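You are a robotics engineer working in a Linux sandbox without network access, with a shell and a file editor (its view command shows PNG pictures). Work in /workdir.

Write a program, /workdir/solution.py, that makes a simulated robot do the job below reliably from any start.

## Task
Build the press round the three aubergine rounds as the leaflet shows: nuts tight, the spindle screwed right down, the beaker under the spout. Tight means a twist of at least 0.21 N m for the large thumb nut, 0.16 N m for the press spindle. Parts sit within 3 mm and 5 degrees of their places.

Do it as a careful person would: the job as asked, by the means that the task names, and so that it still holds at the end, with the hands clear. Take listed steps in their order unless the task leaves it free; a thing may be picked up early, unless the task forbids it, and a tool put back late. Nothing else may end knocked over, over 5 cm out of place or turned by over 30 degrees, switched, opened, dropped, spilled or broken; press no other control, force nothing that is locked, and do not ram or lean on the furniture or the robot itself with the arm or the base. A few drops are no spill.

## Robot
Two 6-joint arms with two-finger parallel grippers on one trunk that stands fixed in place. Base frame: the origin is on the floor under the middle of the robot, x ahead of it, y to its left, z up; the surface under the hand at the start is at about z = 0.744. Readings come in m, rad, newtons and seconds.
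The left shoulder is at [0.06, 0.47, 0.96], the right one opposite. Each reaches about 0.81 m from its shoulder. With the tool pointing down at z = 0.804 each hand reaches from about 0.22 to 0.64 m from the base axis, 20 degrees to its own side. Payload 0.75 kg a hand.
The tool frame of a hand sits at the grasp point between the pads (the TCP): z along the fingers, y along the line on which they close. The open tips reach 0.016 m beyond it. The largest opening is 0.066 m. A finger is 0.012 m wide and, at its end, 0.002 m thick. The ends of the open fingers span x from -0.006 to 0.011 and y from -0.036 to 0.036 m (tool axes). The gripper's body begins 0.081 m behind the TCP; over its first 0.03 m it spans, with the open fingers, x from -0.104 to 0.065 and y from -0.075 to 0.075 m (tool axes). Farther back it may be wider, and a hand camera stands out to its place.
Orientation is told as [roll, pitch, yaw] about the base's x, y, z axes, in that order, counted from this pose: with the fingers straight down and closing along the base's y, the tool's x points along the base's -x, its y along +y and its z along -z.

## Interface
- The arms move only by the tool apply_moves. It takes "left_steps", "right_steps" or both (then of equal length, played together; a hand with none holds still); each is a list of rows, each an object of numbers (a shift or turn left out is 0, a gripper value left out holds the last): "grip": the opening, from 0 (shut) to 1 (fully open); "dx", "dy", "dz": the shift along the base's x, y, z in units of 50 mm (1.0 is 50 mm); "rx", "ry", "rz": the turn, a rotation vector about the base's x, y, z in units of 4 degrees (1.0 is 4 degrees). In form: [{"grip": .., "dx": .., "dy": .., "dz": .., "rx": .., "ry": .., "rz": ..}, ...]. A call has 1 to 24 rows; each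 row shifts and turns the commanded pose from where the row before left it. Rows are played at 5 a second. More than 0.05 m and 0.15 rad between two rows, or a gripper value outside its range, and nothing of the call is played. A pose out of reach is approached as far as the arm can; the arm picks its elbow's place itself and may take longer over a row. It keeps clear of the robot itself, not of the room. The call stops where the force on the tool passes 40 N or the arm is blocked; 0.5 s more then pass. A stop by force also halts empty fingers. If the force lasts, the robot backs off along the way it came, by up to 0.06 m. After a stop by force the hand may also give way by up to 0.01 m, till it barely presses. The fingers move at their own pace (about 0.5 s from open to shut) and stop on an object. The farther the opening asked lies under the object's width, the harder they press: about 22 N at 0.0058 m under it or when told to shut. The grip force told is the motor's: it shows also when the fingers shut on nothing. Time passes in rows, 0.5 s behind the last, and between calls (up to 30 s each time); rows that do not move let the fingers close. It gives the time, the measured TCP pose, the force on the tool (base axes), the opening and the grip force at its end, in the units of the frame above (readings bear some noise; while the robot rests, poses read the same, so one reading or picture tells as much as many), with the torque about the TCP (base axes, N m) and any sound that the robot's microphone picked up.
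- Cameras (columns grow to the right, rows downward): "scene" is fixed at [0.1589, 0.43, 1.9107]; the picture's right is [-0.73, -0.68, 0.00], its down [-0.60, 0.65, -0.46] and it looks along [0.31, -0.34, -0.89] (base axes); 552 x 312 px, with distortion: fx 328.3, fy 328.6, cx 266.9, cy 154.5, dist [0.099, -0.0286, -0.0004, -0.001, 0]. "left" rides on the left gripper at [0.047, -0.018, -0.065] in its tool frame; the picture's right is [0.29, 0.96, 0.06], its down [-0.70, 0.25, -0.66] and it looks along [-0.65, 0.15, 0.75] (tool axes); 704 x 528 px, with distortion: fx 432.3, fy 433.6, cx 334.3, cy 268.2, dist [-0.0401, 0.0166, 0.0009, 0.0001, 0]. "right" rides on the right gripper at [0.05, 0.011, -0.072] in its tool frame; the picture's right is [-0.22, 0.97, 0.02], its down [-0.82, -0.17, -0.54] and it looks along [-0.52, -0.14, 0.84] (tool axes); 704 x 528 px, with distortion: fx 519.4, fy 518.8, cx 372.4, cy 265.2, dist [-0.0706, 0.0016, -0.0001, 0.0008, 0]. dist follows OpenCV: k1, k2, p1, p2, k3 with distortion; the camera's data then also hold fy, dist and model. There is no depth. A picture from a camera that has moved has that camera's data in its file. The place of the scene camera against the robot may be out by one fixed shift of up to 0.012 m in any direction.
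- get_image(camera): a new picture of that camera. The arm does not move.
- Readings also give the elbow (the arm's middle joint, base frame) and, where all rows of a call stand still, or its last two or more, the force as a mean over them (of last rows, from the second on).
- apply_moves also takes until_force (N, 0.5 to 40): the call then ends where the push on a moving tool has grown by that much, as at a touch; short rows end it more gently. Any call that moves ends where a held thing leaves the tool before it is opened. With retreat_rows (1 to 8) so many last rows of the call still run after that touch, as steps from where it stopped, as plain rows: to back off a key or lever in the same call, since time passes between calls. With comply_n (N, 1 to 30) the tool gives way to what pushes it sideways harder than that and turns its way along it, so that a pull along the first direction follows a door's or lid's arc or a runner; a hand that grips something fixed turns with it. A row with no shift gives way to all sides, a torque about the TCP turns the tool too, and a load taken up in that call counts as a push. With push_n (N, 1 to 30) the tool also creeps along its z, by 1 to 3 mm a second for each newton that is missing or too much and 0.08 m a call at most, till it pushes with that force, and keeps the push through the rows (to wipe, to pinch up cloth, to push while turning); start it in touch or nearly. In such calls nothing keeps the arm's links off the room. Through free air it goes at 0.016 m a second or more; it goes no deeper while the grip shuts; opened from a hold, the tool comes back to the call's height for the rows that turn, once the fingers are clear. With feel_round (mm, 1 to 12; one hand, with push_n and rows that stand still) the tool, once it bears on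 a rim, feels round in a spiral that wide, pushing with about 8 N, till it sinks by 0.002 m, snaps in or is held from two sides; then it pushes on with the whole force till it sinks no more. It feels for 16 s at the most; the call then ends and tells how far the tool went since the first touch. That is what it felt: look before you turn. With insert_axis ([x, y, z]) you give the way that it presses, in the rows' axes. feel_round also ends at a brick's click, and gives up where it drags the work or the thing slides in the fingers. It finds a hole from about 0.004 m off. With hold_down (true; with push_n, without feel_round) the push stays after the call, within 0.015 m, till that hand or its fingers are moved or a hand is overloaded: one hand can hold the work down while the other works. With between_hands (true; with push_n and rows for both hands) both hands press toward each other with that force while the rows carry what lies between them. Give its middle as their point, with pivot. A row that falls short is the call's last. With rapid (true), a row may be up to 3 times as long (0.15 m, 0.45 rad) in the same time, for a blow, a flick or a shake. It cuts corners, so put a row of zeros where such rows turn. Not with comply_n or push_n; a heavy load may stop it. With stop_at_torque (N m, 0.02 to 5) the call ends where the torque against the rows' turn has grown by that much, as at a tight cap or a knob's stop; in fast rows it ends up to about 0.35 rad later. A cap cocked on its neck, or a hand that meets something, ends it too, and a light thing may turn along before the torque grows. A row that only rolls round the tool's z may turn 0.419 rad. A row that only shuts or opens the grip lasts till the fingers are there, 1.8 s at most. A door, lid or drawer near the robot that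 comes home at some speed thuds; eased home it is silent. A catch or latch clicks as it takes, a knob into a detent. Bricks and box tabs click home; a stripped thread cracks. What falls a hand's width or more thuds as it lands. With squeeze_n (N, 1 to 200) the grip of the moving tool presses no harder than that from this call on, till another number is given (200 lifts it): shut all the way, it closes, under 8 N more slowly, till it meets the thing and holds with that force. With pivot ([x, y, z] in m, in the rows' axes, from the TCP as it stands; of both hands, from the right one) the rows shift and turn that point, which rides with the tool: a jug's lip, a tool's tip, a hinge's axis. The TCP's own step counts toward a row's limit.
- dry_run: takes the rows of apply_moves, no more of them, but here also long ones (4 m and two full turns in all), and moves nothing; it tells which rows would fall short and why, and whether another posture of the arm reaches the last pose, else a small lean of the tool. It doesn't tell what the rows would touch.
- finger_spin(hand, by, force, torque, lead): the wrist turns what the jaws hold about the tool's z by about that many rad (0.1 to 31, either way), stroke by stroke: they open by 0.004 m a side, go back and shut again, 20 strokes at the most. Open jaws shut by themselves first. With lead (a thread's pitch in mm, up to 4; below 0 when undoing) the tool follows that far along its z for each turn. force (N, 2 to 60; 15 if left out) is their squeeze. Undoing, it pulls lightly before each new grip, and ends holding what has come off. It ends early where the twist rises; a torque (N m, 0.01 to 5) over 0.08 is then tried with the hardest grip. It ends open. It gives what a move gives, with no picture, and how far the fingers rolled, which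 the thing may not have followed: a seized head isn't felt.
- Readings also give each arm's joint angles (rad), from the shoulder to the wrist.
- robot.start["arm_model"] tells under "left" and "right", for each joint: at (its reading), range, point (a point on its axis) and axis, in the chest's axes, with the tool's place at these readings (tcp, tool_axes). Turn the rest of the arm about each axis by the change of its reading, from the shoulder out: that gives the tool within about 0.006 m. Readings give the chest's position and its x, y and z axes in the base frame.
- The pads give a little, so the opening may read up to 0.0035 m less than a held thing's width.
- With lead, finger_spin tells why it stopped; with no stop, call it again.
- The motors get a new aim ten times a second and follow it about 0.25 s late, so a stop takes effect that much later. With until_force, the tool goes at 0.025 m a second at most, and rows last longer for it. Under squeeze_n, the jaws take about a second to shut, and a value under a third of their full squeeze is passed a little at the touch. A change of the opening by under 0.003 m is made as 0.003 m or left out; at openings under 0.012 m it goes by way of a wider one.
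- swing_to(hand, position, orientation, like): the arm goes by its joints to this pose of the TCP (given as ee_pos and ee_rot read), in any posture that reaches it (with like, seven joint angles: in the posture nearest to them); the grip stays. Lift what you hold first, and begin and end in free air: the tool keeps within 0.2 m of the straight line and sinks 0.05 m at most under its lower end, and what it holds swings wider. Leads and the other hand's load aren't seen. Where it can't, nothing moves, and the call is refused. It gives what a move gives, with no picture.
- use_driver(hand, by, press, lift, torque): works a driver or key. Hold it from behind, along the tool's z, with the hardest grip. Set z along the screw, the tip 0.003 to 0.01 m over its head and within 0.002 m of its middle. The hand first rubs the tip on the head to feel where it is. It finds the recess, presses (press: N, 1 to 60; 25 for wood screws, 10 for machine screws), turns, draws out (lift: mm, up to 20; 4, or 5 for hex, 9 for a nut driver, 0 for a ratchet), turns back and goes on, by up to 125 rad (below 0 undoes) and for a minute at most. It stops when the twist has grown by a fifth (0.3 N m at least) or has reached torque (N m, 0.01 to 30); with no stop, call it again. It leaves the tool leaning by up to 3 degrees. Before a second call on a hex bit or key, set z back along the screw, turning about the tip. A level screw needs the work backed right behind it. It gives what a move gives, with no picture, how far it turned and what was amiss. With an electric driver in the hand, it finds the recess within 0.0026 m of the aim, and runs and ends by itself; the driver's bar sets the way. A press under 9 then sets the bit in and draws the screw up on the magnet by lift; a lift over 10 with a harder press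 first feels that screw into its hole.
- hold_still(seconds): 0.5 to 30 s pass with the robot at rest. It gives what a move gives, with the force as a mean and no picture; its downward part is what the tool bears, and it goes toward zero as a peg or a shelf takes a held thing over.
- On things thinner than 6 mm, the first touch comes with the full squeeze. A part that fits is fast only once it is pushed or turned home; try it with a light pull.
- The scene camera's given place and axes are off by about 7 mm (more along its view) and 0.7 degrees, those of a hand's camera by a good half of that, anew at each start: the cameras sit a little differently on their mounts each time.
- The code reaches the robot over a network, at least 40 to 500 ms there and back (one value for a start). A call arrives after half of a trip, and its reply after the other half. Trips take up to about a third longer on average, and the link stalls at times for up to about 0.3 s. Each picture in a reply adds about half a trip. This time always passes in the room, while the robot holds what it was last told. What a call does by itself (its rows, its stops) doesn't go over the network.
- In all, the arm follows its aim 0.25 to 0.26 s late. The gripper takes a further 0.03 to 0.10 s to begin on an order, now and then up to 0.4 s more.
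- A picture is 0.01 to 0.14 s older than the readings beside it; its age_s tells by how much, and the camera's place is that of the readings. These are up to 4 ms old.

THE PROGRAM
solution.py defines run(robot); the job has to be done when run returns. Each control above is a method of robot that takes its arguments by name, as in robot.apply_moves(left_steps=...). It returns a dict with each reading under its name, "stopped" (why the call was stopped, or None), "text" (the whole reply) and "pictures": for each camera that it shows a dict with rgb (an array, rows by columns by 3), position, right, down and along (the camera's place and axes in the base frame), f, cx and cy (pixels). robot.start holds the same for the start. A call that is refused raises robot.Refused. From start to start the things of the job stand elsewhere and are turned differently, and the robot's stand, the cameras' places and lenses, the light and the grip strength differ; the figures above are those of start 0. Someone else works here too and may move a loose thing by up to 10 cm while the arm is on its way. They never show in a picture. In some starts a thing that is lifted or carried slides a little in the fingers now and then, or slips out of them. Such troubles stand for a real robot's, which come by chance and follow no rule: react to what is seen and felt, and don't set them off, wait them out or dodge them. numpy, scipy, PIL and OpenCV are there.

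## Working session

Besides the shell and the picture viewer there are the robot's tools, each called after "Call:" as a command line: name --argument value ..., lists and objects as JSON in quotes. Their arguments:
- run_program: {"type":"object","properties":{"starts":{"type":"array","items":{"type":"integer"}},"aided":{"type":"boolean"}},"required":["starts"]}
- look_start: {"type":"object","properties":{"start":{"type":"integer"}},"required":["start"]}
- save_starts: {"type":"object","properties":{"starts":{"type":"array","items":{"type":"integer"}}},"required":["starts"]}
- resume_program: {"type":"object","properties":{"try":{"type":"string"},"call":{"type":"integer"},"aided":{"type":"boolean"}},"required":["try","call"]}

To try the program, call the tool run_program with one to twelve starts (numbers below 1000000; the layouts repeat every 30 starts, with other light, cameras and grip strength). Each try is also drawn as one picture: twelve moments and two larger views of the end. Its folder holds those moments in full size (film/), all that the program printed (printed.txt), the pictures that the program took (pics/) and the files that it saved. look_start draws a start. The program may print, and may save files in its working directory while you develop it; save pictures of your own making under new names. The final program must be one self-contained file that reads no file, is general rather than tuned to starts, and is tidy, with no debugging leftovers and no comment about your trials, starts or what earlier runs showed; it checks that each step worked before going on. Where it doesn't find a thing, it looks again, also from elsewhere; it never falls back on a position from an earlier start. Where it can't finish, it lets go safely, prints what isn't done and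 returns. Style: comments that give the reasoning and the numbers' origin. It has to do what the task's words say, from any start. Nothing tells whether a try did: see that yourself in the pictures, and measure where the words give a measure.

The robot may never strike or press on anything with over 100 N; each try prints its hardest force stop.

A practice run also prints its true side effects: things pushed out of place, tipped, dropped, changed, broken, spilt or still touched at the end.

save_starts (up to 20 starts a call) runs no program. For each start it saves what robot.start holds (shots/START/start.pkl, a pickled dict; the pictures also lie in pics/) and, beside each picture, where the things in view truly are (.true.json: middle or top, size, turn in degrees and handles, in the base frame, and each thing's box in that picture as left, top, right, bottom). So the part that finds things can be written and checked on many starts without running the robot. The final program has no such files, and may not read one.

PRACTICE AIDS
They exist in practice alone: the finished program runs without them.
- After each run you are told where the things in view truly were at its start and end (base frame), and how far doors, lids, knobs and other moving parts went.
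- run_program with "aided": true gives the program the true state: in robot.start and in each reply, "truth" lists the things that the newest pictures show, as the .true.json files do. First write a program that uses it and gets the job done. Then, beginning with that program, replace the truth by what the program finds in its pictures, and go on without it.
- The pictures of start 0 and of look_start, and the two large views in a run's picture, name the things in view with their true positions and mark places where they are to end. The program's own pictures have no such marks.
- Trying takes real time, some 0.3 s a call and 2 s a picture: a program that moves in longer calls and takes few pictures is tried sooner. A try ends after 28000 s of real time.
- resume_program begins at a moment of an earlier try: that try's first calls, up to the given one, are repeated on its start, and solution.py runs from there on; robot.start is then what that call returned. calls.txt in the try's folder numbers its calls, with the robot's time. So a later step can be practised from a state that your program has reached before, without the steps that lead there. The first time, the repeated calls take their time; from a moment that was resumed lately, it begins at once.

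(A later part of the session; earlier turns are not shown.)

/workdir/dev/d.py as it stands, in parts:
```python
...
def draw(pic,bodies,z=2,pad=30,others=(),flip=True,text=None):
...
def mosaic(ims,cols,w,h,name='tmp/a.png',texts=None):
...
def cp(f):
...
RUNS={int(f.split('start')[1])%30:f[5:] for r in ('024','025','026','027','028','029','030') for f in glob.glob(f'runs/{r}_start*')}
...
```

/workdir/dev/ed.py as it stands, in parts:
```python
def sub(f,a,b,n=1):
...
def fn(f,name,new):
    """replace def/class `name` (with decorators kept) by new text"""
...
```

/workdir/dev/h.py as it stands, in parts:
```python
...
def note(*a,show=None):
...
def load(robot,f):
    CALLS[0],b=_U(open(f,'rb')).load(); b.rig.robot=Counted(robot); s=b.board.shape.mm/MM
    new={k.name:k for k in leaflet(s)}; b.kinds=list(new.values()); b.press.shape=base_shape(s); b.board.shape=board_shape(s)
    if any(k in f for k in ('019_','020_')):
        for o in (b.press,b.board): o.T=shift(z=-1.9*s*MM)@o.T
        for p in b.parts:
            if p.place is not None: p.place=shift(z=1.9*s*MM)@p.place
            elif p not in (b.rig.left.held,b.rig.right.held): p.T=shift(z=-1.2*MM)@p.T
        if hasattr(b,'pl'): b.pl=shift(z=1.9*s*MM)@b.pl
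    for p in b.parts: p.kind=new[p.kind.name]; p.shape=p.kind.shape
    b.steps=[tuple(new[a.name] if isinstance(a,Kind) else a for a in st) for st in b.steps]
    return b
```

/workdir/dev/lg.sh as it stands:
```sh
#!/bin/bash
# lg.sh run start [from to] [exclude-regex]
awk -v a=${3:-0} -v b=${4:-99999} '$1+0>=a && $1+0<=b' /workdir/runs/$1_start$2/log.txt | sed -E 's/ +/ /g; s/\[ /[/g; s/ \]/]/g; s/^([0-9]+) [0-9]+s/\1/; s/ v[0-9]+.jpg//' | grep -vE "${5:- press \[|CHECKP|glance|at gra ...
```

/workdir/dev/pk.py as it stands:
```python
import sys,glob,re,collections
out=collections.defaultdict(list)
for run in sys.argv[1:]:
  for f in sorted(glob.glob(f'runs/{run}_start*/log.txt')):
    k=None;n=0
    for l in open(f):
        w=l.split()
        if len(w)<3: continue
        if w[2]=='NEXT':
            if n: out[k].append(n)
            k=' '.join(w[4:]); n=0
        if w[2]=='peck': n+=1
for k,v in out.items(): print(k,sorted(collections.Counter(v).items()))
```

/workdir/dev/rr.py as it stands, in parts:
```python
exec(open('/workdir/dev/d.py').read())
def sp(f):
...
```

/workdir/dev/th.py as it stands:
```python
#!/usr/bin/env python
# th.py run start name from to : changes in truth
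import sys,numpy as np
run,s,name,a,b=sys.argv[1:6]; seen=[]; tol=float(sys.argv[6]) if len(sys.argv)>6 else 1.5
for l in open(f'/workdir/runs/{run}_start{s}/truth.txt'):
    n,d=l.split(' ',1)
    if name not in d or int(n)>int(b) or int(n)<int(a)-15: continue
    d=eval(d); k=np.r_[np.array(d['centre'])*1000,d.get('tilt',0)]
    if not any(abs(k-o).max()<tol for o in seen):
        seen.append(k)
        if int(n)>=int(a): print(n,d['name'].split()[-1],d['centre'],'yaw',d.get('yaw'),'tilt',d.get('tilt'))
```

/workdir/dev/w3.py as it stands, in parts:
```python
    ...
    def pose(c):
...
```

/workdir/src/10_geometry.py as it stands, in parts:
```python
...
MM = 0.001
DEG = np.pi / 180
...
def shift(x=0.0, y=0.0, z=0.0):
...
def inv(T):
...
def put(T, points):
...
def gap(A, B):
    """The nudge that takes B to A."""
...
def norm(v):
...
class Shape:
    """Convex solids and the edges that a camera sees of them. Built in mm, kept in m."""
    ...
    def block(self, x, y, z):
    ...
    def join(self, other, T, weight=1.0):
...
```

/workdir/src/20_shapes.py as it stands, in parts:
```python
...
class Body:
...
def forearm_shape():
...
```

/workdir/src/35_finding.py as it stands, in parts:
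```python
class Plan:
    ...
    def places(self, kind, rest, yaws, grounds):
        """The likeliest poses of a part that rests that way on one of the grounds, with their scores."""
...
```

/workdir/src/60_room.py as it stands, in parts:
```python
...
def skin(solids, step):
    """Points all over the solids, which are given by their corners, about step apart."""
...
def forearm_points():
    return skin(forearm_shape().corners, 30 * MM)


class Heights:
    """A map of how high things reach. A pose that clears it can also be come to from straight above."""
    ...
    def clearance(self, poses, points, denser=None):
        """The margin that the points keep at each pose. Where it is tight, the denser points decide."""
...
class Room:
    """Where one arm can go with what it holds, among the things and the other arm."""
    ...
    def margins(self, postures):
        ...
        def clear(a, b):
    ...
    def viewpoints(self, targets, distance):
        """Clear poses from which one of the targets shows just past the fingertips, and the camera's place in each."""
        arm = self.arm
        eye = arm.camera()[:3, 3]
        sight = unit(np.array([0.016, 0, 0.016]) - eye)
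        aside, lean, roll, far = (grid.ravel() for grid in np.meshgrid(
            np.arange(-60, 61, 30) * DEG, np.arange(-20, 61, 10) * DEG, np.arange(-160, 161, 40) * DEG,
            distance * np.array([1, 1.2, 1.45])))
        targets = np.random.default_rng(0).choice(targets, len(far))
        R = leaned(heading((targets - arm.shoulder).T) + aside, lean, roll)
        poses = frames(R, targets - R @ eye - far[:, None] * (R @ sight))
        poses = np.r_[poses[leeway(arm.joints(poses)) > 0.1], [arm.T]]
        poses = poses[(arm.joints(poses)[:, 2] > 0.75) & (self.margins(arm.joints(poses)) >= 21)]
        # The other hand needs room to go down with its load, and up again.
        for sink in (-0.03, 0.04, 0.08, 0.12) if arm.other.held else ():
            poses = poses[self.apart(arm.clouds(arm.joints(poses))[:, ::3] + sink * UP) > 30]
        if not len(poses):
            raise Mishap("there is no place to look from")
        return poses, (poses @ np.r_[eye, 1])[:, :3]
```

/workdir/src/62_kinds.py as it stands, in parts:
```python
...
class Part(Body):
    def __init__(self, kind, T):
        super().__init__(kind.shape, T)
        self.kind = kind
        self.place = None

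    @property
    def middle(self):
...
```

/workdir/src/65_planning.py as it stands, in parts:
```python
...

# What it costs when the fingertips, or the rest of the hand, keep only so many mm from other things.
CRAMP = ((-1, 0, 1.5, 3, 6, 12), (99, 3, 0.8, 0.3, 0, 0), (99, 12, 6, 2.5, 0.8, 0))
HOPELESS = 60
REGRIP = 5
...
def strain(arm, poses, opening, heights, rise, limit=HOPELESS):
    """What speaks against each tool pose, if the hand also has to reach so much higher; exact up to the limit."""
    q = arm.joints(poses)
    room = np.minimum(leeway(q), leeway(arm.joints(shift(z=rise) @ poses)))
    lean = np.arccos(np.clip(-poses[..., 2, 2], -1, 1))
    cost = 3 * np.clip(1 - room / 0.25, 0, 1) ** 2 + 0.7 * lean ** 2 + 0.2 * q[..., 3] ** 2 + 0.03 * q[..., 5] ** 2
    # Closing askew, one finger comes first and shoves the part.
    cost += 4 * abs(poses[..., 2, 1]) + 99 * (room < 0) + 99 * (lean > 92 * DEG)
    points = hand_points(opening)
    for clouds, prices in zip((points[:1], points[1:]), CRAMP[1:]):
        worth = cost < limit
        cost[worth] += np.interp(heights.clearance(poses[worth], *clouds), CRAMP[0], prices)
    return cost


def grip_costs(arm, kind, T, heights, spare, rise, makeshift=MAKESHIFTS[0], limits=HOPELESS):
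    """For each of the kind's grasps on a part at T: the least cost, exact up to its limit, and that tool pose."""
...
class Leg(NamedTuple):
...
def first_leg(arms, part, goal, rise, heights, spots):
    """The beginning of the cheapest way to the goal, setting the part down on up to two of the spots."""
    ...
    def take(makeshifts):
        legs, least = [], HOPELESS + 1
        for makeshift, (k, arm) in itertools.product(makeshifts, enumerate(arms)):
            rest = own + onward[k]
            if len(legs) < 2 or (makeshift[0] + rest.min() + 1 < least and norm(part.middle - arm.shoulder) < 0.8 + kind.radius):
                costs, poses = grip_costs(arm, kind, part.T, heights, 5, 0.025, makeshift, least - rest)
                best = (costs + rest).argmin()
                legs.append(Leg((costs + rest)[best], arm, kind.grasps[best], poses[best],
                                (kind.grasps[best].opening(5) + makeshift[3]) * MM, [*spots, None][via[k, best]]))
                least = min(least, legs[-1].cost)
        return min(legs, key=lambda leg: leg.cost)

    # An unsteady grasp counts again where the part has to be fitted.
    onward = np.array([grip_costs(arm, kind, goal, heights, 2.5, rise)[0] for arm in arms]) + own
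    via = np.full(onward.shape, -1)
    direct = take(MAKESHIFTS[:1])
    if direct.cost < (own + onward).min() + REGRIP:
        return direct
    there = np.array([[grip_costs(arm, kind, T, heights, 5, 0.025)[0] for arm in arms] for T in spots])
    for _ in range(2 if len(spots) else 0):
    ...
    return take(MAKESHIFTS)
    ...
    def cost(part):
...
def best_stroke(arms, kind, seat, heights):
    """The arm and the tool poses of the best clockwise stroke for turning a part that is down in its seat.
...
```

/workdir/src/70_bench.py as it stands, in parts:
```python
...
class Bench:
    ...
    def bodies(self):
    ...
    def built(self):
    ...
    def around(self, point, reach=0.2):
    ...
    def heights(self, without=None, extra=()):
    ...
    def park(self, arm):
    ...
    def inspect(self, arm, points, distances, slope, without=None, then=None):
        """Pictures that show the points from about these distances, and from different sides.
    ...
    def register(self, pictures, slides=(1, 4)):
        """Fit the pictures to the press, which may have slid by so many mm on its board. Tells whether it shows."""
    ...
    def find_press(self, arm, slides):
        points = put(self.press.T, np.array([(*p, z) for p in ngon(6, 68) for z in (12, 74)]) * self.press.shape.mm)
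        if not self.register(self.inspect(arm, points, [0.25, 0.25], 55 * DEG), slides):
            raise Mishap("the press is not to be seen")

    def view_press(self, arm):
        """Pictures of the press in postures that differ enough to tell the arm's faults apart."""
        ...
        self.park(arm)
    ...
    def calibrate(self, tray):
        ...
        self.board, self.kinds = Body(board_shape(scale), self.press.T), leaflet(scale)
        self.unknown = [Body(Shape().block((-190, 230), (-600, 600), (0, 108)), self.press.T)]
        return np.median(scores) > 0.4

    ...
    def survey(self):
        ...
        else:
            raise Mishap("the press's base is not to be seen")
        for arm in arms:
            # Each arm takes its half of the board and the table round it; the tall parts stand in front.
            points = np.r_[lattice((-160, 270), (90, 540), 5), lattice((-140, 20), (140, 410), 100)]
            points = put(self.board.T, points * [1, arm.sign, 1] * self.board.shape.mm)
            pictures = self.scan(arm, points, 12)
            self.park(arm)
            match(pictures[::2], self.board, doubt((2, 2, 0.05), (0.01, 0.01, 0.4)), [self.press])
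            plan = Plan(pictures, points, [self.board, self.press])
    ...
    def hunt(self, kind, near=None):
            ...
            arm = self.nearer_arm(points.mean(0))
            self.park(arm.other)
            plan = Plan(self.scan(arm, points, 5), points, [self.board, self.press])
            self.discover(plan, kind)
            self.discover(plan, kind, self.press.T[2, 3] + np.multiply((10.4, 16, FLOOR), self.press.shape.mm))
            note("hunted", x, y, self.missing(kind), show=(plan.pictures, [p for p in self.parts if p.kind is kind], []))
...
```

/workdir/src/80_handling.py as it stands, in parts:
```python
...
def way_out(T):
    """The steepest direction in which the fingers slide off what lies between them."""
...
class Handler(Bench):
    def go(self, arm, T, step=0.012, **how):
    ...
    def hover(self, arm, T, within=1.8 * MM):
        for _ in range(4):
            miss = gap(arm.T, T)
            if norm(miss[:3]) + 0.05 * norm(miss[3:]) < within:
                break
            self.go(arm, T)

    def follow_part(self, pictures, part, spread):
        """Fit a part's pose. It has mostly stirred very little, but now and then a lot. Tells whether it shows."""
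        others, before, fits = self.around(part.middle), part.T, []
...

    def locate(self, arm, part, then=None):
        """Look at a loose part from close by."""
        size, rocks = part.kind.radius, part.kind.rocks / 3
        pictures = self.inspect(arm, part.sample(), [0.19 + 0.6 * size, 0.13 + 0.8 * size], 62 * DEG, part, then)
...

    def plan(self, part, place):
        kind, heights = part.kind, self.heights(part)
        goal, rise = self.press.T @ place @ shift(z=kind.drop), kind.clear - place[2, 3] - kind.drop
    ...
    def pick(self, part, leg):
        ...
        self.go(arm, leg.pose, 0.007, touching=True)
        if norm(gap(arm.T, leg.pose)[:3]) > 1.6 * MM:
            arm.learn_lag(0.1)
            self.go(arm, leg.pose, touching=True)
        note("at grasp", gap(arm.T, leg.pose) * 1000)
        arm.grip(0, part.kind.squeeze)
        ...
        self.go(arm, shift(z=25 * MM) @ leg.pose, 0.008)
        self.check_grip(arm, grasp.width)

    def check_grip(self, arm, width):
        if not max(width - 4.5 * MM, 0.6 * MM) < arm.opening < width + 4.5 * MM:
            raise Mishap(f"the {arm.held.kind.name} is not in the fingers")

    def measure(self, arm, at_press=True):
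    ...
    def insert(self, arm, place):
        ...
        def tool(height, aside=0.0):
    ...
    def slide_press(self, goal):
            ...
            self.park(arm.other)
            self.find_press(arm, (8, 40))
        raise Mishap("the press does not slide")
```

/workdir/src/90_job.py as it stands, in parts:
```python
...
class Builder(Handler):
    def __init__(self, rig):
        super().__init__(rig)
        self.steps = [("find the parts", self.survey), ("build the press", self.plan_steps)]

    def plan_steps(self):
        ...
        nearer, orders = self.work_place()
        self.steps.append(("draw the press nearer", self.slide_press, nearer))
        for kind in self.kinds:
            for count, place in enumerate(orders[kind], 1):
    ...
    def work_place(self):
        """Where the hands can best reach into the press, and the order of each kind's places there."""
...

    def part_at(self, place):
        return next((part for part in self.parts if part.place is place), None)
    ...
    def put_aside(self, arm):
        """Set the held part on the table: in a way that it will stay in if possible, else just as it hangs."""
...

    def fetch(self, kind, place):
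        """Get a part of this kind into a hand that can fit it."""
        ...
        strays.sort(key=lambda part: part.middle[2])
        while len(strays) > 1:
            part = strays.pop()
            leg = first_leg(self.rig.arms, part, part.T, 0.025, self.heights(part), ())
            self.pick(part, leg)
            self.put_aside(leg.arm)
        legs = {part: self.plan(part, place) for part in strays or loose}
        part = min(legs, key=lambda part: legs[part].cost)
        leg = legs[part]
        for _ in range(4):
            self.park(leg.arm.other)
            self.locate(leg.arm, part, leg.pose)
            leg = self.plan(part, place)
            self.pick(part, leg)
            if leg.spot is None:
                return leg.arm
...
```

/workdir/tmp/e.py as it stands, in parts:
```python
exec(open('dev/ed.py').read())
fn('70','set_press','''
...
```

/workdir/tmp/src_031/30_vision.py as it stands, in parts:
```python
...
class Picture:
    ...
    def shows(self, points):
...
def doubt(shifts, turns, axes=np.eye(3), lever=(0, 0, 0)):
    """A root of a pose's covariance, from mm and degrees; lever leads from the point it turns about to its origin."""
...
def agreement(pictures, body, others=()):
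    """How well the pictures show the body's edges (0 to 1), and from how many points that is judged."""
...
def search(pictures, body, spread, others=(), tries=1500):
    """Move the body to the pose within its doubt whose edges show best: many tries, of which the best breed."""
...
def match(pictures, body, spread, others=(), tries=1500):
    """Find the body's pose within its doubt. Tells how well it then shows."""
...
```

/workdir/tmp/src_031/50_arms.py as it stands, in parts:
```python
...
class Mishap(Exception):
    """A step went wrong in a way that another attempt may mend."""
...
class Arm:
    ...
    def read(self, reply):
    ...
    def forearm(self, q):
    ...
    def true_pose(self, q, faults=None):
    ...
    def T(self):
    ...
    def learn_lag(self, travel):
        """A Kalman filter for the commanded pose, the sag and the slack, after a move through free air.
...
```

```bash
cd /workdir && cat > tmp/t.py <<'E'
exec(open('/workdir/dev/d.py').read())
b=cp('033_start4/end'); arm=b.rig.right
np.set_printoptions(precision=1)
for q in ([0.64,1.08,0.8,0.17,0.31,-0.1],[0.641,1.13,0.82,0.17,0.31,-0.1]):
    q=np.array(q); F=arm.forearm(q); print('elbow',F[:3,3]*1000,'wrist',put(F,[.3,0,0])*1000,'tcp',arm.true_pose(q)[:3,3]*1000)
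    for o in b.bodies:
        P=put(inv(F)@o.T,skin(o.shape.corners,4*MM))*1000
        P=P[(P[:,0]>-80)&(P[:,0]<340)]
        if len(P):
            k=norm(P[:,1:]).argmin()
            if norm(P[k,1:])<130: print(getattr(getattr(o,'kind',0),'name','fixed'),P[k])
    print(Room(arm,b.heights()).margins(q[None]))
E
python tmp/t.py; ls runs/033_start4/film; grep -E '^15[34] ' runs/033_start4/calls.txt | cut -c1-300
```

```text
00_0s.png
01_18s.png
02_39s.png
03_67s.png
04_103s.png
05_154s.png
06_193s.png
07_249s.png
08_310s.png
09_409s.png
10_498s.png
11_598s.png
153 381.6 s apply_moves
154 382.5 s apply_movesTraceback (most recent call last):
  File "/workdir/tmp/t.py", line 2, in <module>
    b=cp('033_start4/end'); arm=b.rig.right
  File "<string>", line 101, in cp
  File "<string>", line 99, in persistent_load
KeyError: 'Partial'
```

```bash
cd /workdir && echo 'Partial=Builder' >> dev/d.py; python tmp/t.py
```

```text
elbow [ 292.3 -291.3 1047.2] wrist [ 518.4 -117.3  954.4] tcp [644.7  -7.7 846.4]
fixed [207.   22.3 -14.1]
crossbar [216.3   8.2 -32.6]
[-1.]
elbow [ 295.3 -288.6 1032.5] wrist [ 515.5 -118.8  919.9] tcp [635.6 -14.3 800.5]
fixed [203.   21.8   0.8]
crossbar [203.8   2.   -7.3]
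[-1.]
```

```bash
cd /workdir && cat > dev/ag.py <<'E'
import sys,glob,re,numpy as np
R=[]
for r in sys.argv[1:]:
  for f in glob.glob(f'runs/{r}_start*/log.txt'):
    for l in open(f):
        if ' plan ' in l: name=l.split()[3]; c0=int(l.split()[0])
        if 'at grasp' in l:
            v=np.array(re.search(r'\[(.*)\]',l)[1].split(),float); R.append((round(float(np.linalg.norm(v[:3])),1),f[5:-8],l.split()[0],int(l.split()[0])-c0,name,v[:3].tolist()))
R.sort(reverse=True); print(len(R),np.percentile([r[0] for r in R],[50,75,90,97]),np.bincount([r[3] for r in R]))
for r in R[:8]: print(*r)
E
python dev/ag.py 031 033; dev/lg.sh 033 11 0 90 | grep -E 'nut|calib'; python dev/th.py 033 11 nut 0 345; python dev/vw.py 033 11:313 11:331
```

```text
171 [1.   1.3  1.8  2.89] [  0   0 123  48]
6.0 033_start21 169 3 thumb [4.41, -1.68, 3.72]
4.3 031_start21 704 3 pressing [2.88, 1.28, 2.91]
3.8 031_start1 806 3 thumb [-2.01, -0.22, -3.2]
3.1 031_start3 158 3 aubergine [-1.26, -1.32, -2.55]
3.0 033_start26 436 3 spindle [1.99, 0.91, 2.01]
2.9 031_start0 764 3 pressing [1.59, 0.53, 2.32]
2.8 031_start7 224 3 sleeve [-0.74, -0.07, -2.68]
2.7 031_start5 782 3 thumb [2.19, -0.29, 1.6]
36 calibrated 0.948 [0.64 0.65 0.63 0.61 0.62 0.66 0.63 0.64 0.64 0.66 0.59 0.61 0.64 0.67] [0.58 0.04 0.76] 
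36 calibrated 0.948 [0.64 0.65 0.63 0.61 0.62 0.66 0.63 0.64 0.64 0.66 0.59 0.61 0.64 0.67] [0.58 0.04 0.76] 
36 calibrated 0.948 [0.64 0.65 0.63 0.61 0.62 0.66 0.63 0.64 0.64 0.66 0.59 0.61 0.64 0.67] [0.58 0.04 0.76] 
62 thumb nut [1.15 1.14 1.09 0.95 0.88 0.78 0.74 0.71 0.69 0.6 0.59 0.58 0.58 0.56 0.56 0.55 0.54 0.53 0.53 0.52 0.49 0.48 0.44 0.
```

View /workdir/tmp/a.png

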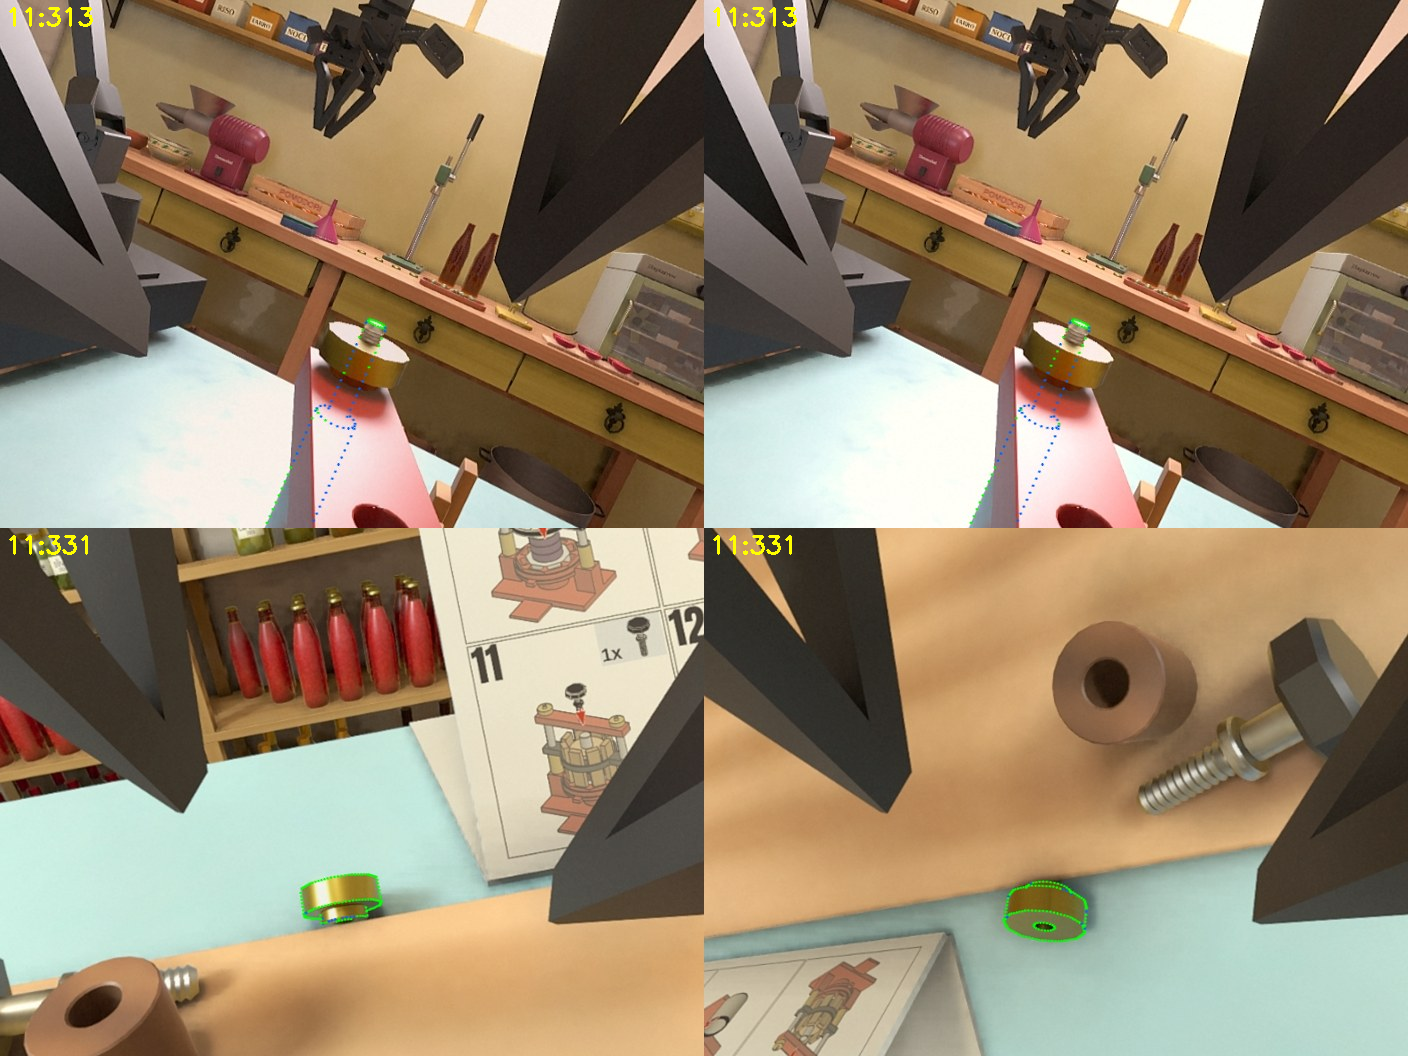

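```bash
cd /workdir && cat > dev/tt.py <<'E'
import sys,glob,re,numpy as np
for f in sorted(glob.glob(f'runs/{sys.argv[1]}_start*/log.txt')):
    cur=None
    for l in open(f):
        w=l.split()
        if len(w)<3: continue
        if w[2]=='strokes': cur=[]; head=f'{w[0]} {w[3][0]} c{float(w[4]):.0f} n{w[5]} h{float(w[-1]):.1f}'; n=0
        if cur is None: continue
        if w[2]=='stroke': cur=[]; n+=1; h=float(w[3])
        if w[2]=='turned': v=np.array(re.search(r'\[(.*)\]',l)[1].split(),float); cur.append(f'{float(w[-2]):.1f}/{float(w[-3]):.2f}/{v[5]:.0f}'); g=w[-1][:4]
        if w[2] in('checked','MISHAP'): print(f[14:-8],head,f'k{n} h{h:.1f} g{g}',' '.join(cur[-4:]),'|',*w[3:5]); cur=None
E
python dev/tt.py 033; python dev/pk.py 033 | cut -c1-200
```

```text
11 190 l c1 n25 h8.5 k15 h0.2 g19.3 29.4/0.14/11 27.4/0.03/-2 27.7/0.41/26 29.4/0.22/14 | 0.342 0.365
11 398 r c3 n13 h8.9 k29 h0.7 g19.6 27.4/0.01/-1 27.4/0.30/-5 27.9/0.52/5 29.4/0.35/6 | 0.230 0.563
11 581 l c2 n13 h9.0 k22 h0.3 g13.5 37.9/0.27/5 38.1/0.34/14 39.8/0.38/27 | 1.250 0.181
16 193 l c1 n25 h9.3 k15 h0.6 g20.6 29.0/0.06/7 29.0/0.06/10 29.0/0.40/26 30.5/0.38/26 | 0.746 0.076
17 184 l c1 n25 h7.9 k15 h0.0 g23.3 28.9/0.31/18 | 0.922 0.571
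17 337 r c3 n13 h8.3 k29 h0.2 g22.8 27.6/0.58/23 28.9/0.31/13 | 1.891 0.618
17 515 l c1 n19 h8.6 k16 h0.0 g13.4 37.4/0.19/-3 37.4/0.26/7 37.6/0.33/14 39.5/0.32/19 | 0.756 0.500
19 203 l c1 n25 h6.2 k11 h0.4 g19.6 26.9/0.09/3 26.9/0.12/9 26.9/0.37/23 27.8/0.38/22 | 0.277 0.089
19 328 r c3 n13 h6.1 k21 h0.3 g19.4 27.5/0.60/17 28.6/0.28/3 | 0.266 0.274
19 485 l c1 n19 h8.5 k14 h0.6 g14.8 39.8/0.34/11 39.0/0.19/2 37.1/0.38/17 38.7/0.66/29 | 1.194 0.184
21 192 l c1 n25 h5.9 k11 h0.1 g19.4 27.1/0.04/8 27.1/0.31/26 27.7/0.43/38 29.0/0.22/23 | 0.142 0.184
21 327 r c2 n13 h5.8 k21 h0.0 g21.8 27.1/0.08/3 27.1/0.23/8 27.3/0.42/23 29.0/0.25/15 | 0.285 0.195
21 510 l c2 n19 h11.0 k18 h0.6 g15.1 37.6/0.14/-8 37.6/0.05/-6 37.8/0.34/-0 38.4/0.69/14 | 0.842 0.053
26 185 l c1 n25 h6.3 k11 h0.5 g20.8 26.7/-0.01/3 26.7/0.10/11 26.7/0.40/25 28.4/0.32/13 | 0.333 0.252
26 320 r c3 n13 h6.5 k22 h0.4 g19.3 27.0/0.22/-2 27.0/0.37/8 27.5/0.26/17 28.9/0.13/5 | 0.252 0.296
26 488 l c2 n19 h11.3 k18 h0.9 g13.1 37.3/0.18/1 37.3/0.40/9 37.8/0.73/19 40.0/0.44/10 | 0.988 0.082
28 218 l c1 n25 h9.4 k15 h0.8 g20.4 28.5/0.05/1 28.5/0.06/3 28.5/0.37/24 29.5/0.48/30 | 0.309 0.116
28 388 r c2 n13 h8.9 k30 h0.0 g20.7 28.5/0.43/16 30.1/0.32/15 | 0.477 0.155
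28 571 l c2 n19 h8.9 k14 h0.5 g12.6 39.4/0.21/-2 39.4/0.33/8 39.7/0.45/17 41.8/0.40/14 | 0.957 0.179
7 209 l c1 n25 h6.2 k12 h0.0 g19.5 26.8/0.05/3 26.8/0.26/18 27.2/0.46/29 28.7/0.32/10 | 0.339 0.293
7 353 r c1 n19 h6.9 k16 h0.4 g20.4 27.0/0.13/1 27.0/0.19/5 27.0/0.40/27 28.5/0.31/15 | 0.254 0.058
7 474 l c2 n13 h10.3 k27 h0.0 g14.6 37.6/0.46/11 39.7/0.41/14 | 0.947 0.396
crossbar [(1, 6), (3, 2), (5, 1)]
thumb nut [(1, 11), (2, 3), (5, 1)]
spindle [(1, 5), (2, 1), (3, 1)]
```

```bash
cd /workdir && python - <<'P'
exec(open('dev/ed.py').read())
sub('60','skin(forearm_shape().corners, 30 * MM)','skin(forearm_shape().corners, 20 * MM)')
sub('60','np.array([1, 1.2, 1.45])','np.array([1, 1.2, 1.45, 1.9])')
sub('65','''    for clouds, prices in zip((points[:1], points[1:]), CRAMP[1:]):
        worth = cost < limit
        cost[worth] += np.interp(heights.clearance(poses[worth], *clouds), CRAMP[0], prices)
''','''    members = (poses, points[0]), (poses, *points[1:]), (arm.forearm(q), forearm_points())
    for (T, *clouds), prices in zip(members, CRAMP[1:]):
        worth = cost < limit
        cost[worth] += np.interp(heights.clearance(T[worth], *clouds), CRAMP[0], prices)
''')
sub('65','''# What it costs when the fingertips, or the rest of the hand, keep only so many mm from other things.
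CRAMP = ((-1, 0, 1.5, 3, 6, 12), (99, 3, 0.8, 0.3, 0, 0), (99, 12, 6, 2.5, 0.8, 0))''','''# What it costs when the fingertips, the rest of the hand or the forearm keep only so many mm from other things.
CRAMP = ((-1, 0, 1.5, 3, 6, 12), (99, 3, 0.8, 0.3, 0, 0), (99, 12, 6, 2.5, 0.8, 0), (99, 30, 20, 10, 4, 0))''')
sub('65','''                best = (costs + rest).argmin()
''','''                for T in part.missed:
                    costs += REGRIP * (norm((poses - T)[:, :3, :3]).max(1) < 0.3)
                best = (costs + rest).argmin()
''')
sub('62','''        self.place = None

''','''        self.place = None       # in the press, once it is fitted
        self.missed = []        # tool poses from which taking it has failed

''')
sub('80','''        for _ in range(4):
            miss = gap(arm.T, T)
            if norm(miss[:3]) + 0.05 * norm(miss[3:]) < within:
                break
            self.go(arm, T)
''','''        for _ in range(4):
            miss = gap(arm.T, T)
            if norm(miss[:3]) + 0.05 * norm(miss[3:]) < within:
                break
            self.go(arm, T)
        if norm(gap(arm.T, T)[:3]) > 10 * MM:
            raise Mishap(f"something holds the {arm.side} arm up")
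''')
sub('80','''        self.park(arm.other)
        out = way_out(leg.pose)
        above = shift(*25 * MM * out) @ leg.pose
''','''        self.park(arm.other)
        part.missed.append(leg.pose)
        above = shift(*25 * MM * way_out(leg.pose)) @ leg.pose
''')
sub('80','''        if norm(gap(arm.T, leg.pose)[:3]) > 1.6 * MM:
            arm.learn_lag(0.1)
            self.go(arm, leg.pose, touching=True)
''','''        for true_enough in (1.6, 2.4, 3):
            if norm(gap(arm.T, leg.pose)[:3]) > true_enough * MM:
                arm.learn_lag(0.1)
                self.go(arm, leg.pose, touching=True)
''')
sub('80','''        self.check_grip(arm, grasp.width)

    def check_grip(self, arm, width):
        if not max(width - 4.5 * MM, 0.6 * MM) < arm.opening < width + 4.5 * MM:
            raise Mishap(f"the {arm.held.kind.name} is not in the fingers")
''','''        if abs(arm.opening - grasp.width) > 4.5 * MM:
            raise Mishap(f"the {part.kind.name} does not lie right in the fingers")
        part.missed.clear()
''')
sub('70','''        if not self.register(self.inspect(arm, points, [0.25, 0.25], 55 * DEG), slides):
            raise Mishap("the press is not to be seen")
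''','''        pictures = self.inspect(arm, points, [0.25, 0.25], 55 * DEG)
        if not self.register(pictures, slides):
            raise Mishap("the press is not to be seen")
        return pictures

    def follow_board(self, pictures):
        """The board may slide along with the press; then what lies on it has to be found anew."""
        seen = Body(self.board.shape, self.board.T)
        match(pictures, seen, doubt((6, 3, 0.05), (0.01, 0.01, 0.3)), self.bodies[1:], 3000)
        note("board moved", gap(seen.T, self.board.T) * 1000, agreement(pictures, seen, self.bodies[1:]))
        if norm(gap(seen.T, self.board.T)[:3]) > 2.5 * MM:
            self.board.T = seen.T
            self.steps.insert(1, ("find the parts anew", self.take_stock))
''')
sub('70','''        self.unknown = [Body(Shape().block((-190, 230), (-600, 600), (0, 108)), self.press.T)]
''','')
sub('70','''            raise Mishap("the press's base is not to be seen")
        for arm in arms:
''','''            raise Mishap("the press's base is not to be seen")

    def take_stock(self):
        """Find all loose parts."""
        self.parts = self.built[1:]
        self.unknown = [Body(Shape().block((-190, 230), (-600, 600), (0, 108)), self.board.T)]
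        for arm in self.rig.arms:
''')
s=open('src/70_bench.py').read()
a=s.index('    def follow_board'); b=s.index('    def view_press')
open('src/70_bench.py','w').write(s[:a]+s[b:])
sub('70','''        pictures = self.inspect(arm, points, [0.25, 0.25], 55 * DEG)
        if not self.register(pictures, slides):
            raise Mishap("the press is not to be seen")
        return pictures
''','''        pictures = self.inspect(arm, points, [0.25, 0.25], 55 * DEG)
        if not self.register(pictures, slides):
            raise Mishap("the press is not to be seen")
        return pictures
''')
sub('80','''            self.find_press(arm, (8, 40))
''','''            # The board may have slid along.
            pictures = self.find_press(arm, (8, 40))
            match(pictures, self.board, doubt((5, 1.5, 0.05), (0.01, 0.01, 0.15)), self.bodies[1:], 3000)
''')
sub('90','''[("find the parts", self.survey), ("build the press", self.plan_steps)]''','''[("find the base", self.survey), ("find the parts", self.take_stock), ("build the press", self.plan_steps)]''')
sub('90','''        self.steps.append(("draw the press nearer", self.slide_press, nearer))
''','''        self.steps += [("draw the press nearer", self.slide_press, nearer), ("check the board", self.check_board, self.board.T)]
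''')
sub('90','''    def part_at(self, place):''','''    def check_board(self, before):
        """If the board has slid along with the press, what lies on it has to be found anew."""
        note("board moved", gap(self.board.T, before) * 1000)
        if norm(gap(self.board.T, before)[:3]) > 2.5 * MM:
            self.park(self.rig.right)
            self.take_stock()
        else:
            self.board.T = before

    def part_at(self, place):''')
sub('90','''        while len(strays) > 1:
            part = strays.pop()
            leg = first_leg(self.rig.arms, part, part.T, 0.025, self.heights(part), ())
            self.pick(part, leg)
            self.put_aside(leg.arm)
        legs = {part: self.plan(part, place) for part in strays or loose}
        part = min(legs, key=lambda part: legs[part].cost)
        leg = legs[part]
''','''        while len(strays) > 1:
            self.clear_away(strays.pop())
        legs = {part: self.plan(part, place) for part in strays or loose}
        part = min(legs, key=lambda part: legs[part].cost)
        leg = legs[part]
        # A loose neighbour is put aside if that is less trouble than reaching past it.
        for other in self.around(part.middle, 0.1)[2:]:
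            if leg.cost > 2 * REGRIP and other is not part and other.place is None:
                freed = self.plan(part, place, other)
                note("freed of", other.kind.name, leg.cost, freed.cost, self.lifting(other).cost)
                if freed.cost + REGRIP + self.lifting(other).cost / 4 < leg.cost:
                    self.clear_away(other)
                    leg = freed
''')
sub('90','''    def fetch(self, kind, place):''','''    def lifting(self, part):
        """The best way to take a part, wherever it is to go."""
        return first_leg(self.rig.arms, part, None, 0, self.heights(part), ())

    def clear_away(self, part):
        leg = self.lifting(part)
        self.locate(leg.arm, part, leg.pose)
        leg = self.lifting(part)
        self.pick(part, leg)
        self.put_aside(leg.arm)

    def fetch(self, kind, place):''')
sub('90','self.lifting(other).cost / 4 <','self.lifting(other).cost / 2 <')
sub('90','''            self.park(leg.arm.other)
            self.locate(''','''            self.locate(''')
sub('80','''    def locate(self, arm, part, then=None):
        """Look at a loose part from close by."""
''','''    def locate(self, arm, part, then):
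        """Look at a loose part from close by, on the way to the tool pose `then`."""
        self.park(arm.other)
''')
sub('80','''    def plan(self, part, place):
        kind, heights = part.kind, self.heights(part)''','''    def plan(self, part, place, *without):
        kind, heights = part.kind, self.heights(part, *without)''')
fn('70','heights','''    def heights(self, *without):
        return Heights([body for body in (*self.bodies, self.beam, *self.unknown) if body not in without], self.table)''')
sub('65','''    # An unsteady grasp counts again where the part has to be fitted.
    onward = np.array([grip_costs(arm, kind, goal, heights, 2.5, rise)[0] for arm in arms]) + own
    via = np.full(onward.shape, -1)
''','''    # An unsteady grasp counts again where the part has to be fitted.
    onward = np.array([own if goal is None else own + grip_costs(arm, kind, goal, heights, 2.5, rise)[0] for arm in arms])
    via = np.full(onward.shape, -1)
''')
P
grep -n "extra" src/*.py; sed -i 's/for p in b.parts: p.kind=new\[p.kind.name\]; p.shape=p.kind.shape$/for p in b.parts: p.kind=new[p.kind.name]; p.shape=p.kind.shape; p.missed=[]/' dev/d.py dev/h.py
cat > tmp/t.py <<'E'
exec(open('/workdir/dev/d.py').read())
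np.set_printoptions(precision=2)
for r in ('033_start4/end','033_start16/end'):
    b=cp(r)
    for p in b.parts:
        if p.kind.name=='thumb nut' and p.place is None:
            t=time.time(); leg=b.plan(p,p.kind.places[1]); print(r,p.middle,leg.cost,leg.arm.side,leg.pose[:3,2],leg.spot is not None,time.time()-t)
            for o in b.around(p.middle,.1)[2:]:
                if o is not p: l=b.lifting(o); print('  ',o.kind.name,b.plan(p,p.kind.places[1],o).cost,l.cost,l.grasp.tool[:3,2],l.grasp.width)
E
python tmp/t.py
```

```text
033_start4/end [0.69 0.14 0.76] 24.74294548905565 left [ 0.79  0.09 -0.61] False 11.54126524925232
   spindle 6.5307844698850515 0.4182141378835075 [ 0.5   0.   -0.87] 0.03770538120660693
033_start4/end [ 0.64 -0.01  0.76] 21.55080115300067 right [ 0.48  0.72 -0.5 ] False 13.162677526473999
033_start16/end [0.76 0.37 0.74] 101.54883314283006 left [ 0.7  -0.08 -0.71] False 11.246474981307983
   spindle 18.23853343665177 1.8480301072861156 [-0.92  0.   -0.38] 0.04037666899769376
```

```bash
cd /workdir && cat dev/w4.py; cat > dev/w7.py <<'E'
# whole-job plan costs offline
exec(open('/workdir/dev/d.py').read())
for n in map(int,sys.argv[1:]):
    b=cp(RUNS[n]+'/survey'); t=time.time(); T,orders=b.work_place(); b.press.T=T; out=[]
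    for kind in b.kinds[:-1]:
        cs=[]
        for place in orders[kind]:
            loose=[p for p in b.parts if p.kind is kind and p.place is None]
            if not loose: cs.append('none'); continue
            if kind.name in('stave','aubergine round'): p=loose[0]; 
            else:
                legs={p:b.plan(p,place) for p in loose}; p=min(legs,key=lambda p:legs[p].cost); l=legs[p]
                s=f'{l.cost:.0f}{l.arm.side[0]}'+'*'*(l.spot is not None)
                if l.cost>10:
                    for o in b.around(p.middle,.1)[2:]:
                        if o is not p and o.place is None: s+=f'({o.kind.name[:3]} {b.plan(p,place,o).cost:.0f}+{b.lifting(o).cost:.0f})'
                cs.append(s)
            p.place=place; p.T=b.press.T@place
            if kind.pitch: cs[-1]+=f'/{best_stroke(b.rig.arms,kind,p.T,b.heights(p))[0]:.0f}'
        if cs: out.append(kind.name.split()[-1][:5]+' '+' '.join(cs))
    print(n,' | '.join(out),f'{time.time()-t:.0f}s',flush=True)
E
(OMP_NUM_THREADS=1 timeout 570 python dev/w7.py 4 6 8 9 10 12 13 14 15 > tmp/o1 2>&1 &); OMP_NUM_THREADS=1 timeout 560 python dev/w7.py 18 20 22 23 24 25 27 29 1 > tmp/o2 2>&1; sleep 10; cat tmp/o1 tmp/o2
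```

```text
exec(open('dev/d.py').read())
np.set_printoptions(precision=2)
def note(*a,**k): pass
N=pickle.load(open('tmp/nuts.pkl','rb'))
def show(b,p,pl):
    k=p.kind; t=time.time(); leg=b.plan(p,pl); A=p.T@k.likes@leg.grasp.tool; sl=min(norm(rotvec(a[:3,:3].T@leg.pose[:3,:3])) for a in A)/DEG
    h=b.heights(p); hp=hand_points(round(leg.opening*1000))
    return f"{k.name[-3:]} d{norm((p.middle-leg.arm.shoulder)[:2]):.3f} c{leg.cost:.1f} {leg.arm.side[0]} w{leg.grasp.width*1000:.0f} op{leg.opening*1000:.0f} own{leg.grasp.cost} ang{np.arccos(-leg.grasp.tool[2,2])/DEG:.0f} lean{np.arccos(-leg.pose[2,2])/DEG:.0f} sl{sl:.0f} {'RG' if leg.spot is not None else ''} q{leg.arm.joints(leg.pose)[1:5]} cl{h.clearance(leg.pose[None],hp[0])[0]},{h.clearance(leg.pose[None],*hp[1:])[0]} {time.time()-t:.0f}s"
for n in map(int,sys.argv[2:]):
    b=cp(RUNS[n]+'/survey'); s=b.board.shape.mm
    b.press.T=b.board.T@shift(-92*s,15*s)@turn(UP,10*DEG)
    b.parts=[p for p in b.parts if p.kind.pitch]
    if n in N: b.parts=[p for p in b.parts if p.kind is b.kinds[7]]+[Part(b.kinds[6],T) for T in N[n]]
    for k in b.kinds[:6]:
        for pl in k.places: q=Part(k,b.press.T@pl); q.place=pl; b.parts.append(q)
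    i=0
    for k in b.kinds[6:8]:
        for p,pl in zip(sorted([p for p in b.parts if p.kind is k],key=lambda p:put(inv(b.board.T),p.middle)[0]),k.places):
            if str(i) in sys.argv[1]: print(n,show(b,p,pl),flush=True)
            p.T=b.press.T@pl; p.place=pl; i+=1
work places [np.float64(38.96685038740683), np.float64(41.06401460335317), np.float64(43.97234010111594)]
4 sleev 2r 2r | hoop 3r | plate 0r | cross 13l(spi 8+0) | nut 15l(spi 3+0)/2 19r/1 | spind 1l/1 59s
work places [np.float64(217.55285172309553), np.float64(116.38312825290083), np.float64(16.981097657041218)]
6 sleev 2r 2r | hoop 4r | stave none | plate 1r | cross 0l | nut 3l/1 6l/3 | spind 10l*/2 36s
work places [np.float64(215.60280768848517), np.float64(39.39591066101605), np.float64(27.10580487232366)]
8 sleev 2r 2r | hoop 3r | plate 0r | cross 2l | nut 0l/1 4l/2 | spind 24l/2 19s
work places [np.float64(38.80090281823651), np.float64(118.36524487245836), np.float64(20.142127300923164)]
9 sleev 3r 2r | hoop 4r | plate 1r | cross 5l | nut 0l/1 5l/2 | spind 10l/2 34s
work places [np.float64(216.22712759554366), np.float64(44.355512990184685), np.float64(27.874585341163417)]
10 sleev 2r 2r | hoop 5r | stave none | plate 1r | cross 5l | nut 3l/1 4l/2 | spind 9l/2 18s
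work places [np.float64(131.97500184407792), np.float64(29.114081025366016), np.float64(15.690648906947022)]
12 sleev 2r 2r | hoop 4r | plate 1r | cross 1l | nut 1l/1 2l/2 | spind 104l/2 19s
work places [np.float64(39.84522104904744), np.float64(33.19119380667314), np.float64(25.355030780828102)]
13 sleev 2r 2r | hoop 4r | plate 0r | cross 1l | nut 1l/1 3l/2 | spind 17l*/2 20s
work places [np.float64(38.14321361146007), np.float64(35.98934311863484), np.float64(29.32932128002795)]
18 sleev 7r* 2r | hoop 11r* | stave none | plate 4r | cross 0l | nut 1l/1 2l/2 | spind 14l*/1 26s
work places [np.float64(20.77200291982006), np.float64(19.205651572493515), np.float64(15.265303723507817)]
20 sleev 4r 2r | hoop 12r* | plate 2r | cross 0l | nut 0l/1 1l/2 | spind 4l/1 22s
work places [np.float64(34.32924470075281), np.float64(35.45801930731779), np.float64(29.172602427539392)]
22 sleev 8r* 2r | hoop 14r* | plate 4l | cross 0l | nut 1l/1 1l/1 | spind 3l/1 24s
work places [np.float64(22.000965180561177), np.float64(13.806092802799006), np.float64(13.682232673833264)]
23 sleev 2r 2r | hoop 4r | plate 1r | cross 0l | nut 1l/1 1l/2 | spind 15l/1 21s
work places [np.float64(28.232587402583775), np.float64(26.525771405316917), np.float64(19.04335781356323)]
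24 sleev 4r 2r | hoop 7r | plate 2r | cross 2l | nut 1l/1 2l/2 | spind 8l/1 20s
work places [np.float64(128.09971371735966), np.float64(215.53887765817925), np.float64(31.597108594495293)]
25 sleev 2r 2r | hoop 5r | plate 1r | cross 1l | nut 1l/1 6l/2 | spind 11l*/2 31s
work places [np.float64(37.83050045544439), np.float64(121.31991105453906), np.float64(19.133827558378204)]
27 sleev 3r 2r | hoop 7r | plate 2r | cross 1l | nut 1l/1 2l/2 | spind 15l*/1 20s
work places [np.float64(23.728670215882364), np.float64(24.802348937356427), np.float64(23.999863965223646)]
29 sleev 7r* 2r | hoop 10r | plate 2r | cross 0l | nut 0l/1 1l/2 | spind 4l/1 23s
work places [np.float64(36.346118926335826), np.float64(26.56967649249562), np.float64(20.051183129873316)]
1 sleev 2r 2r | hoop 10r | plate 0r | cross 2l | nut 1l/1 2l/2 | spind 13l/2 21s
```

```bash
cd /workdir && grep -n "def ortho" -A12 dev/d.py | cut -c1-200; grep -n "def crops" -A8 dev/d.py | cut -c1-200; grep -ln "def ortho" dev/*.py;  cat > tmp/t.py <<'E'
exec(open('/workdir/dev/d.py').read())
np.set_printoptions(precision=3)
ims=[];tx=[]
for n in (12,8,13,23):
    b,pics=pictures(n); p=[p for p in b.parts if p.kind.name=='spindle'][0]
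    print(n,RUNS[n],p.middle,p.T[:3,2],norm((p.middle-b.rig.left.shoulder)[:2]),put(inv(b.board.T),p.middle))
    ps=sorted([q for q in pics if q.shows(put(p.T,p.kind.points)).mean()>.9],key=lambda q:norm(q.eye-p.middle))[:2]
    for q in ps: ims.append(draw(q,[p],pad=110)); tx.append(n)
mosaic(ims,4,350,330,texts=tx)
E
python tmp/t.py
```

```text
77:def ortho(P,z,x=(.35,.85),y=(-.5,.65),res=.0007):
78-    G=np.stack(np.meshgrid(np.arange(x[1],x[0],-res),np.arange(y[1],y[0],-res),[z],indexing='ij'),-1)[:,:,0]
79-    out=np.zeros((*G.shape[:2],3),np.uint8); best=np.zeros(G.shape[:2])
80-    for p in P:
81-        u=p.pixels(G); w=unit(p.eye-G)[...,2]*p.free[p.cells(u)]; r=cv2.remap(p.rgb,u.astype(np.float32),None,cv2.INTER_LINEAR)
82-        m=w>best; out[m]=r[m]; best[m]=w[m]
83-    return out[...,::-1].copy()
84-def crops(P,pt,r,k=3,size=300):
85-    out=[]
86-    ring=np.array(pt)+r*.7*np.r_[np.eye(3),-np.eye(3),[[0,0,0]]]
87-    for p in sorted([p for p in P if p.shows(ring).sum()>=6],key=lambda p:norm(p.eye-pt)/p.K[0,0])[:k]:
88-        u=p.pixels(np.array(pt)); z=size/2/(r*p.K[0,0]/norm(p.eye-pt))
89-        im=cv2.warpAffine(p.rgb[...,::-1],np.array([[-z,0,size/2+z*u[0]],[0,-z,size/2+z*u[1]]]),(size,size),flags=cv2.INTER_CUBIC)
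84:def crops(P,pt,r,k=3,size=300):
85-    out=[]
86-    ring=np.array(pt)+r*.7*np.r_[np.eye(3),-np.eye(3),[[0,0,0]]]
87-    for p in sorted([p for p in P if p.shows(ring).sum()>=6],key=lambda p:norm(p.eye-pt)/p.K[0,0])[:k]:
88-        u=p.pixels(np.array(pt)); z=size/2/(r*p.K[0,0]/norm(p.eye-pt))
89-        im=cv2.warpAffine(p.rgb[...,::-1],np.array([[-z,0,size/2+z*u[0]],[0,-z,size/2+z*u[1]]]),(size,size),flags=cv2.INTER_CUBIC)
90-        out.append((255*(im/255.)**.7).astype(np.uint8))
91-    return out
92-def layout(n):
dev/d.py
12 028_start12 [0.782 0.377 0.754] [ 0.835 -0.548  0.058] 0.7282575776071608 [0.204 0.371 0.007]
8 024_start8 [0.756 0.333 0.756] [-0.511 -0.75   0.42 ] 0.7099368066145482 [0.189 0.341 0.011]
13 029_start13 [0.708 0.324 0.753] [0.804 0.595 0.004] 0.6640401478279517 [0.19  0.34  0.008]
23 027_start53 [0.741 0.392 0.754] [-0.552 -0.701  0.451] 0.6854127012839762 [0.216 0.347 0.009]
```

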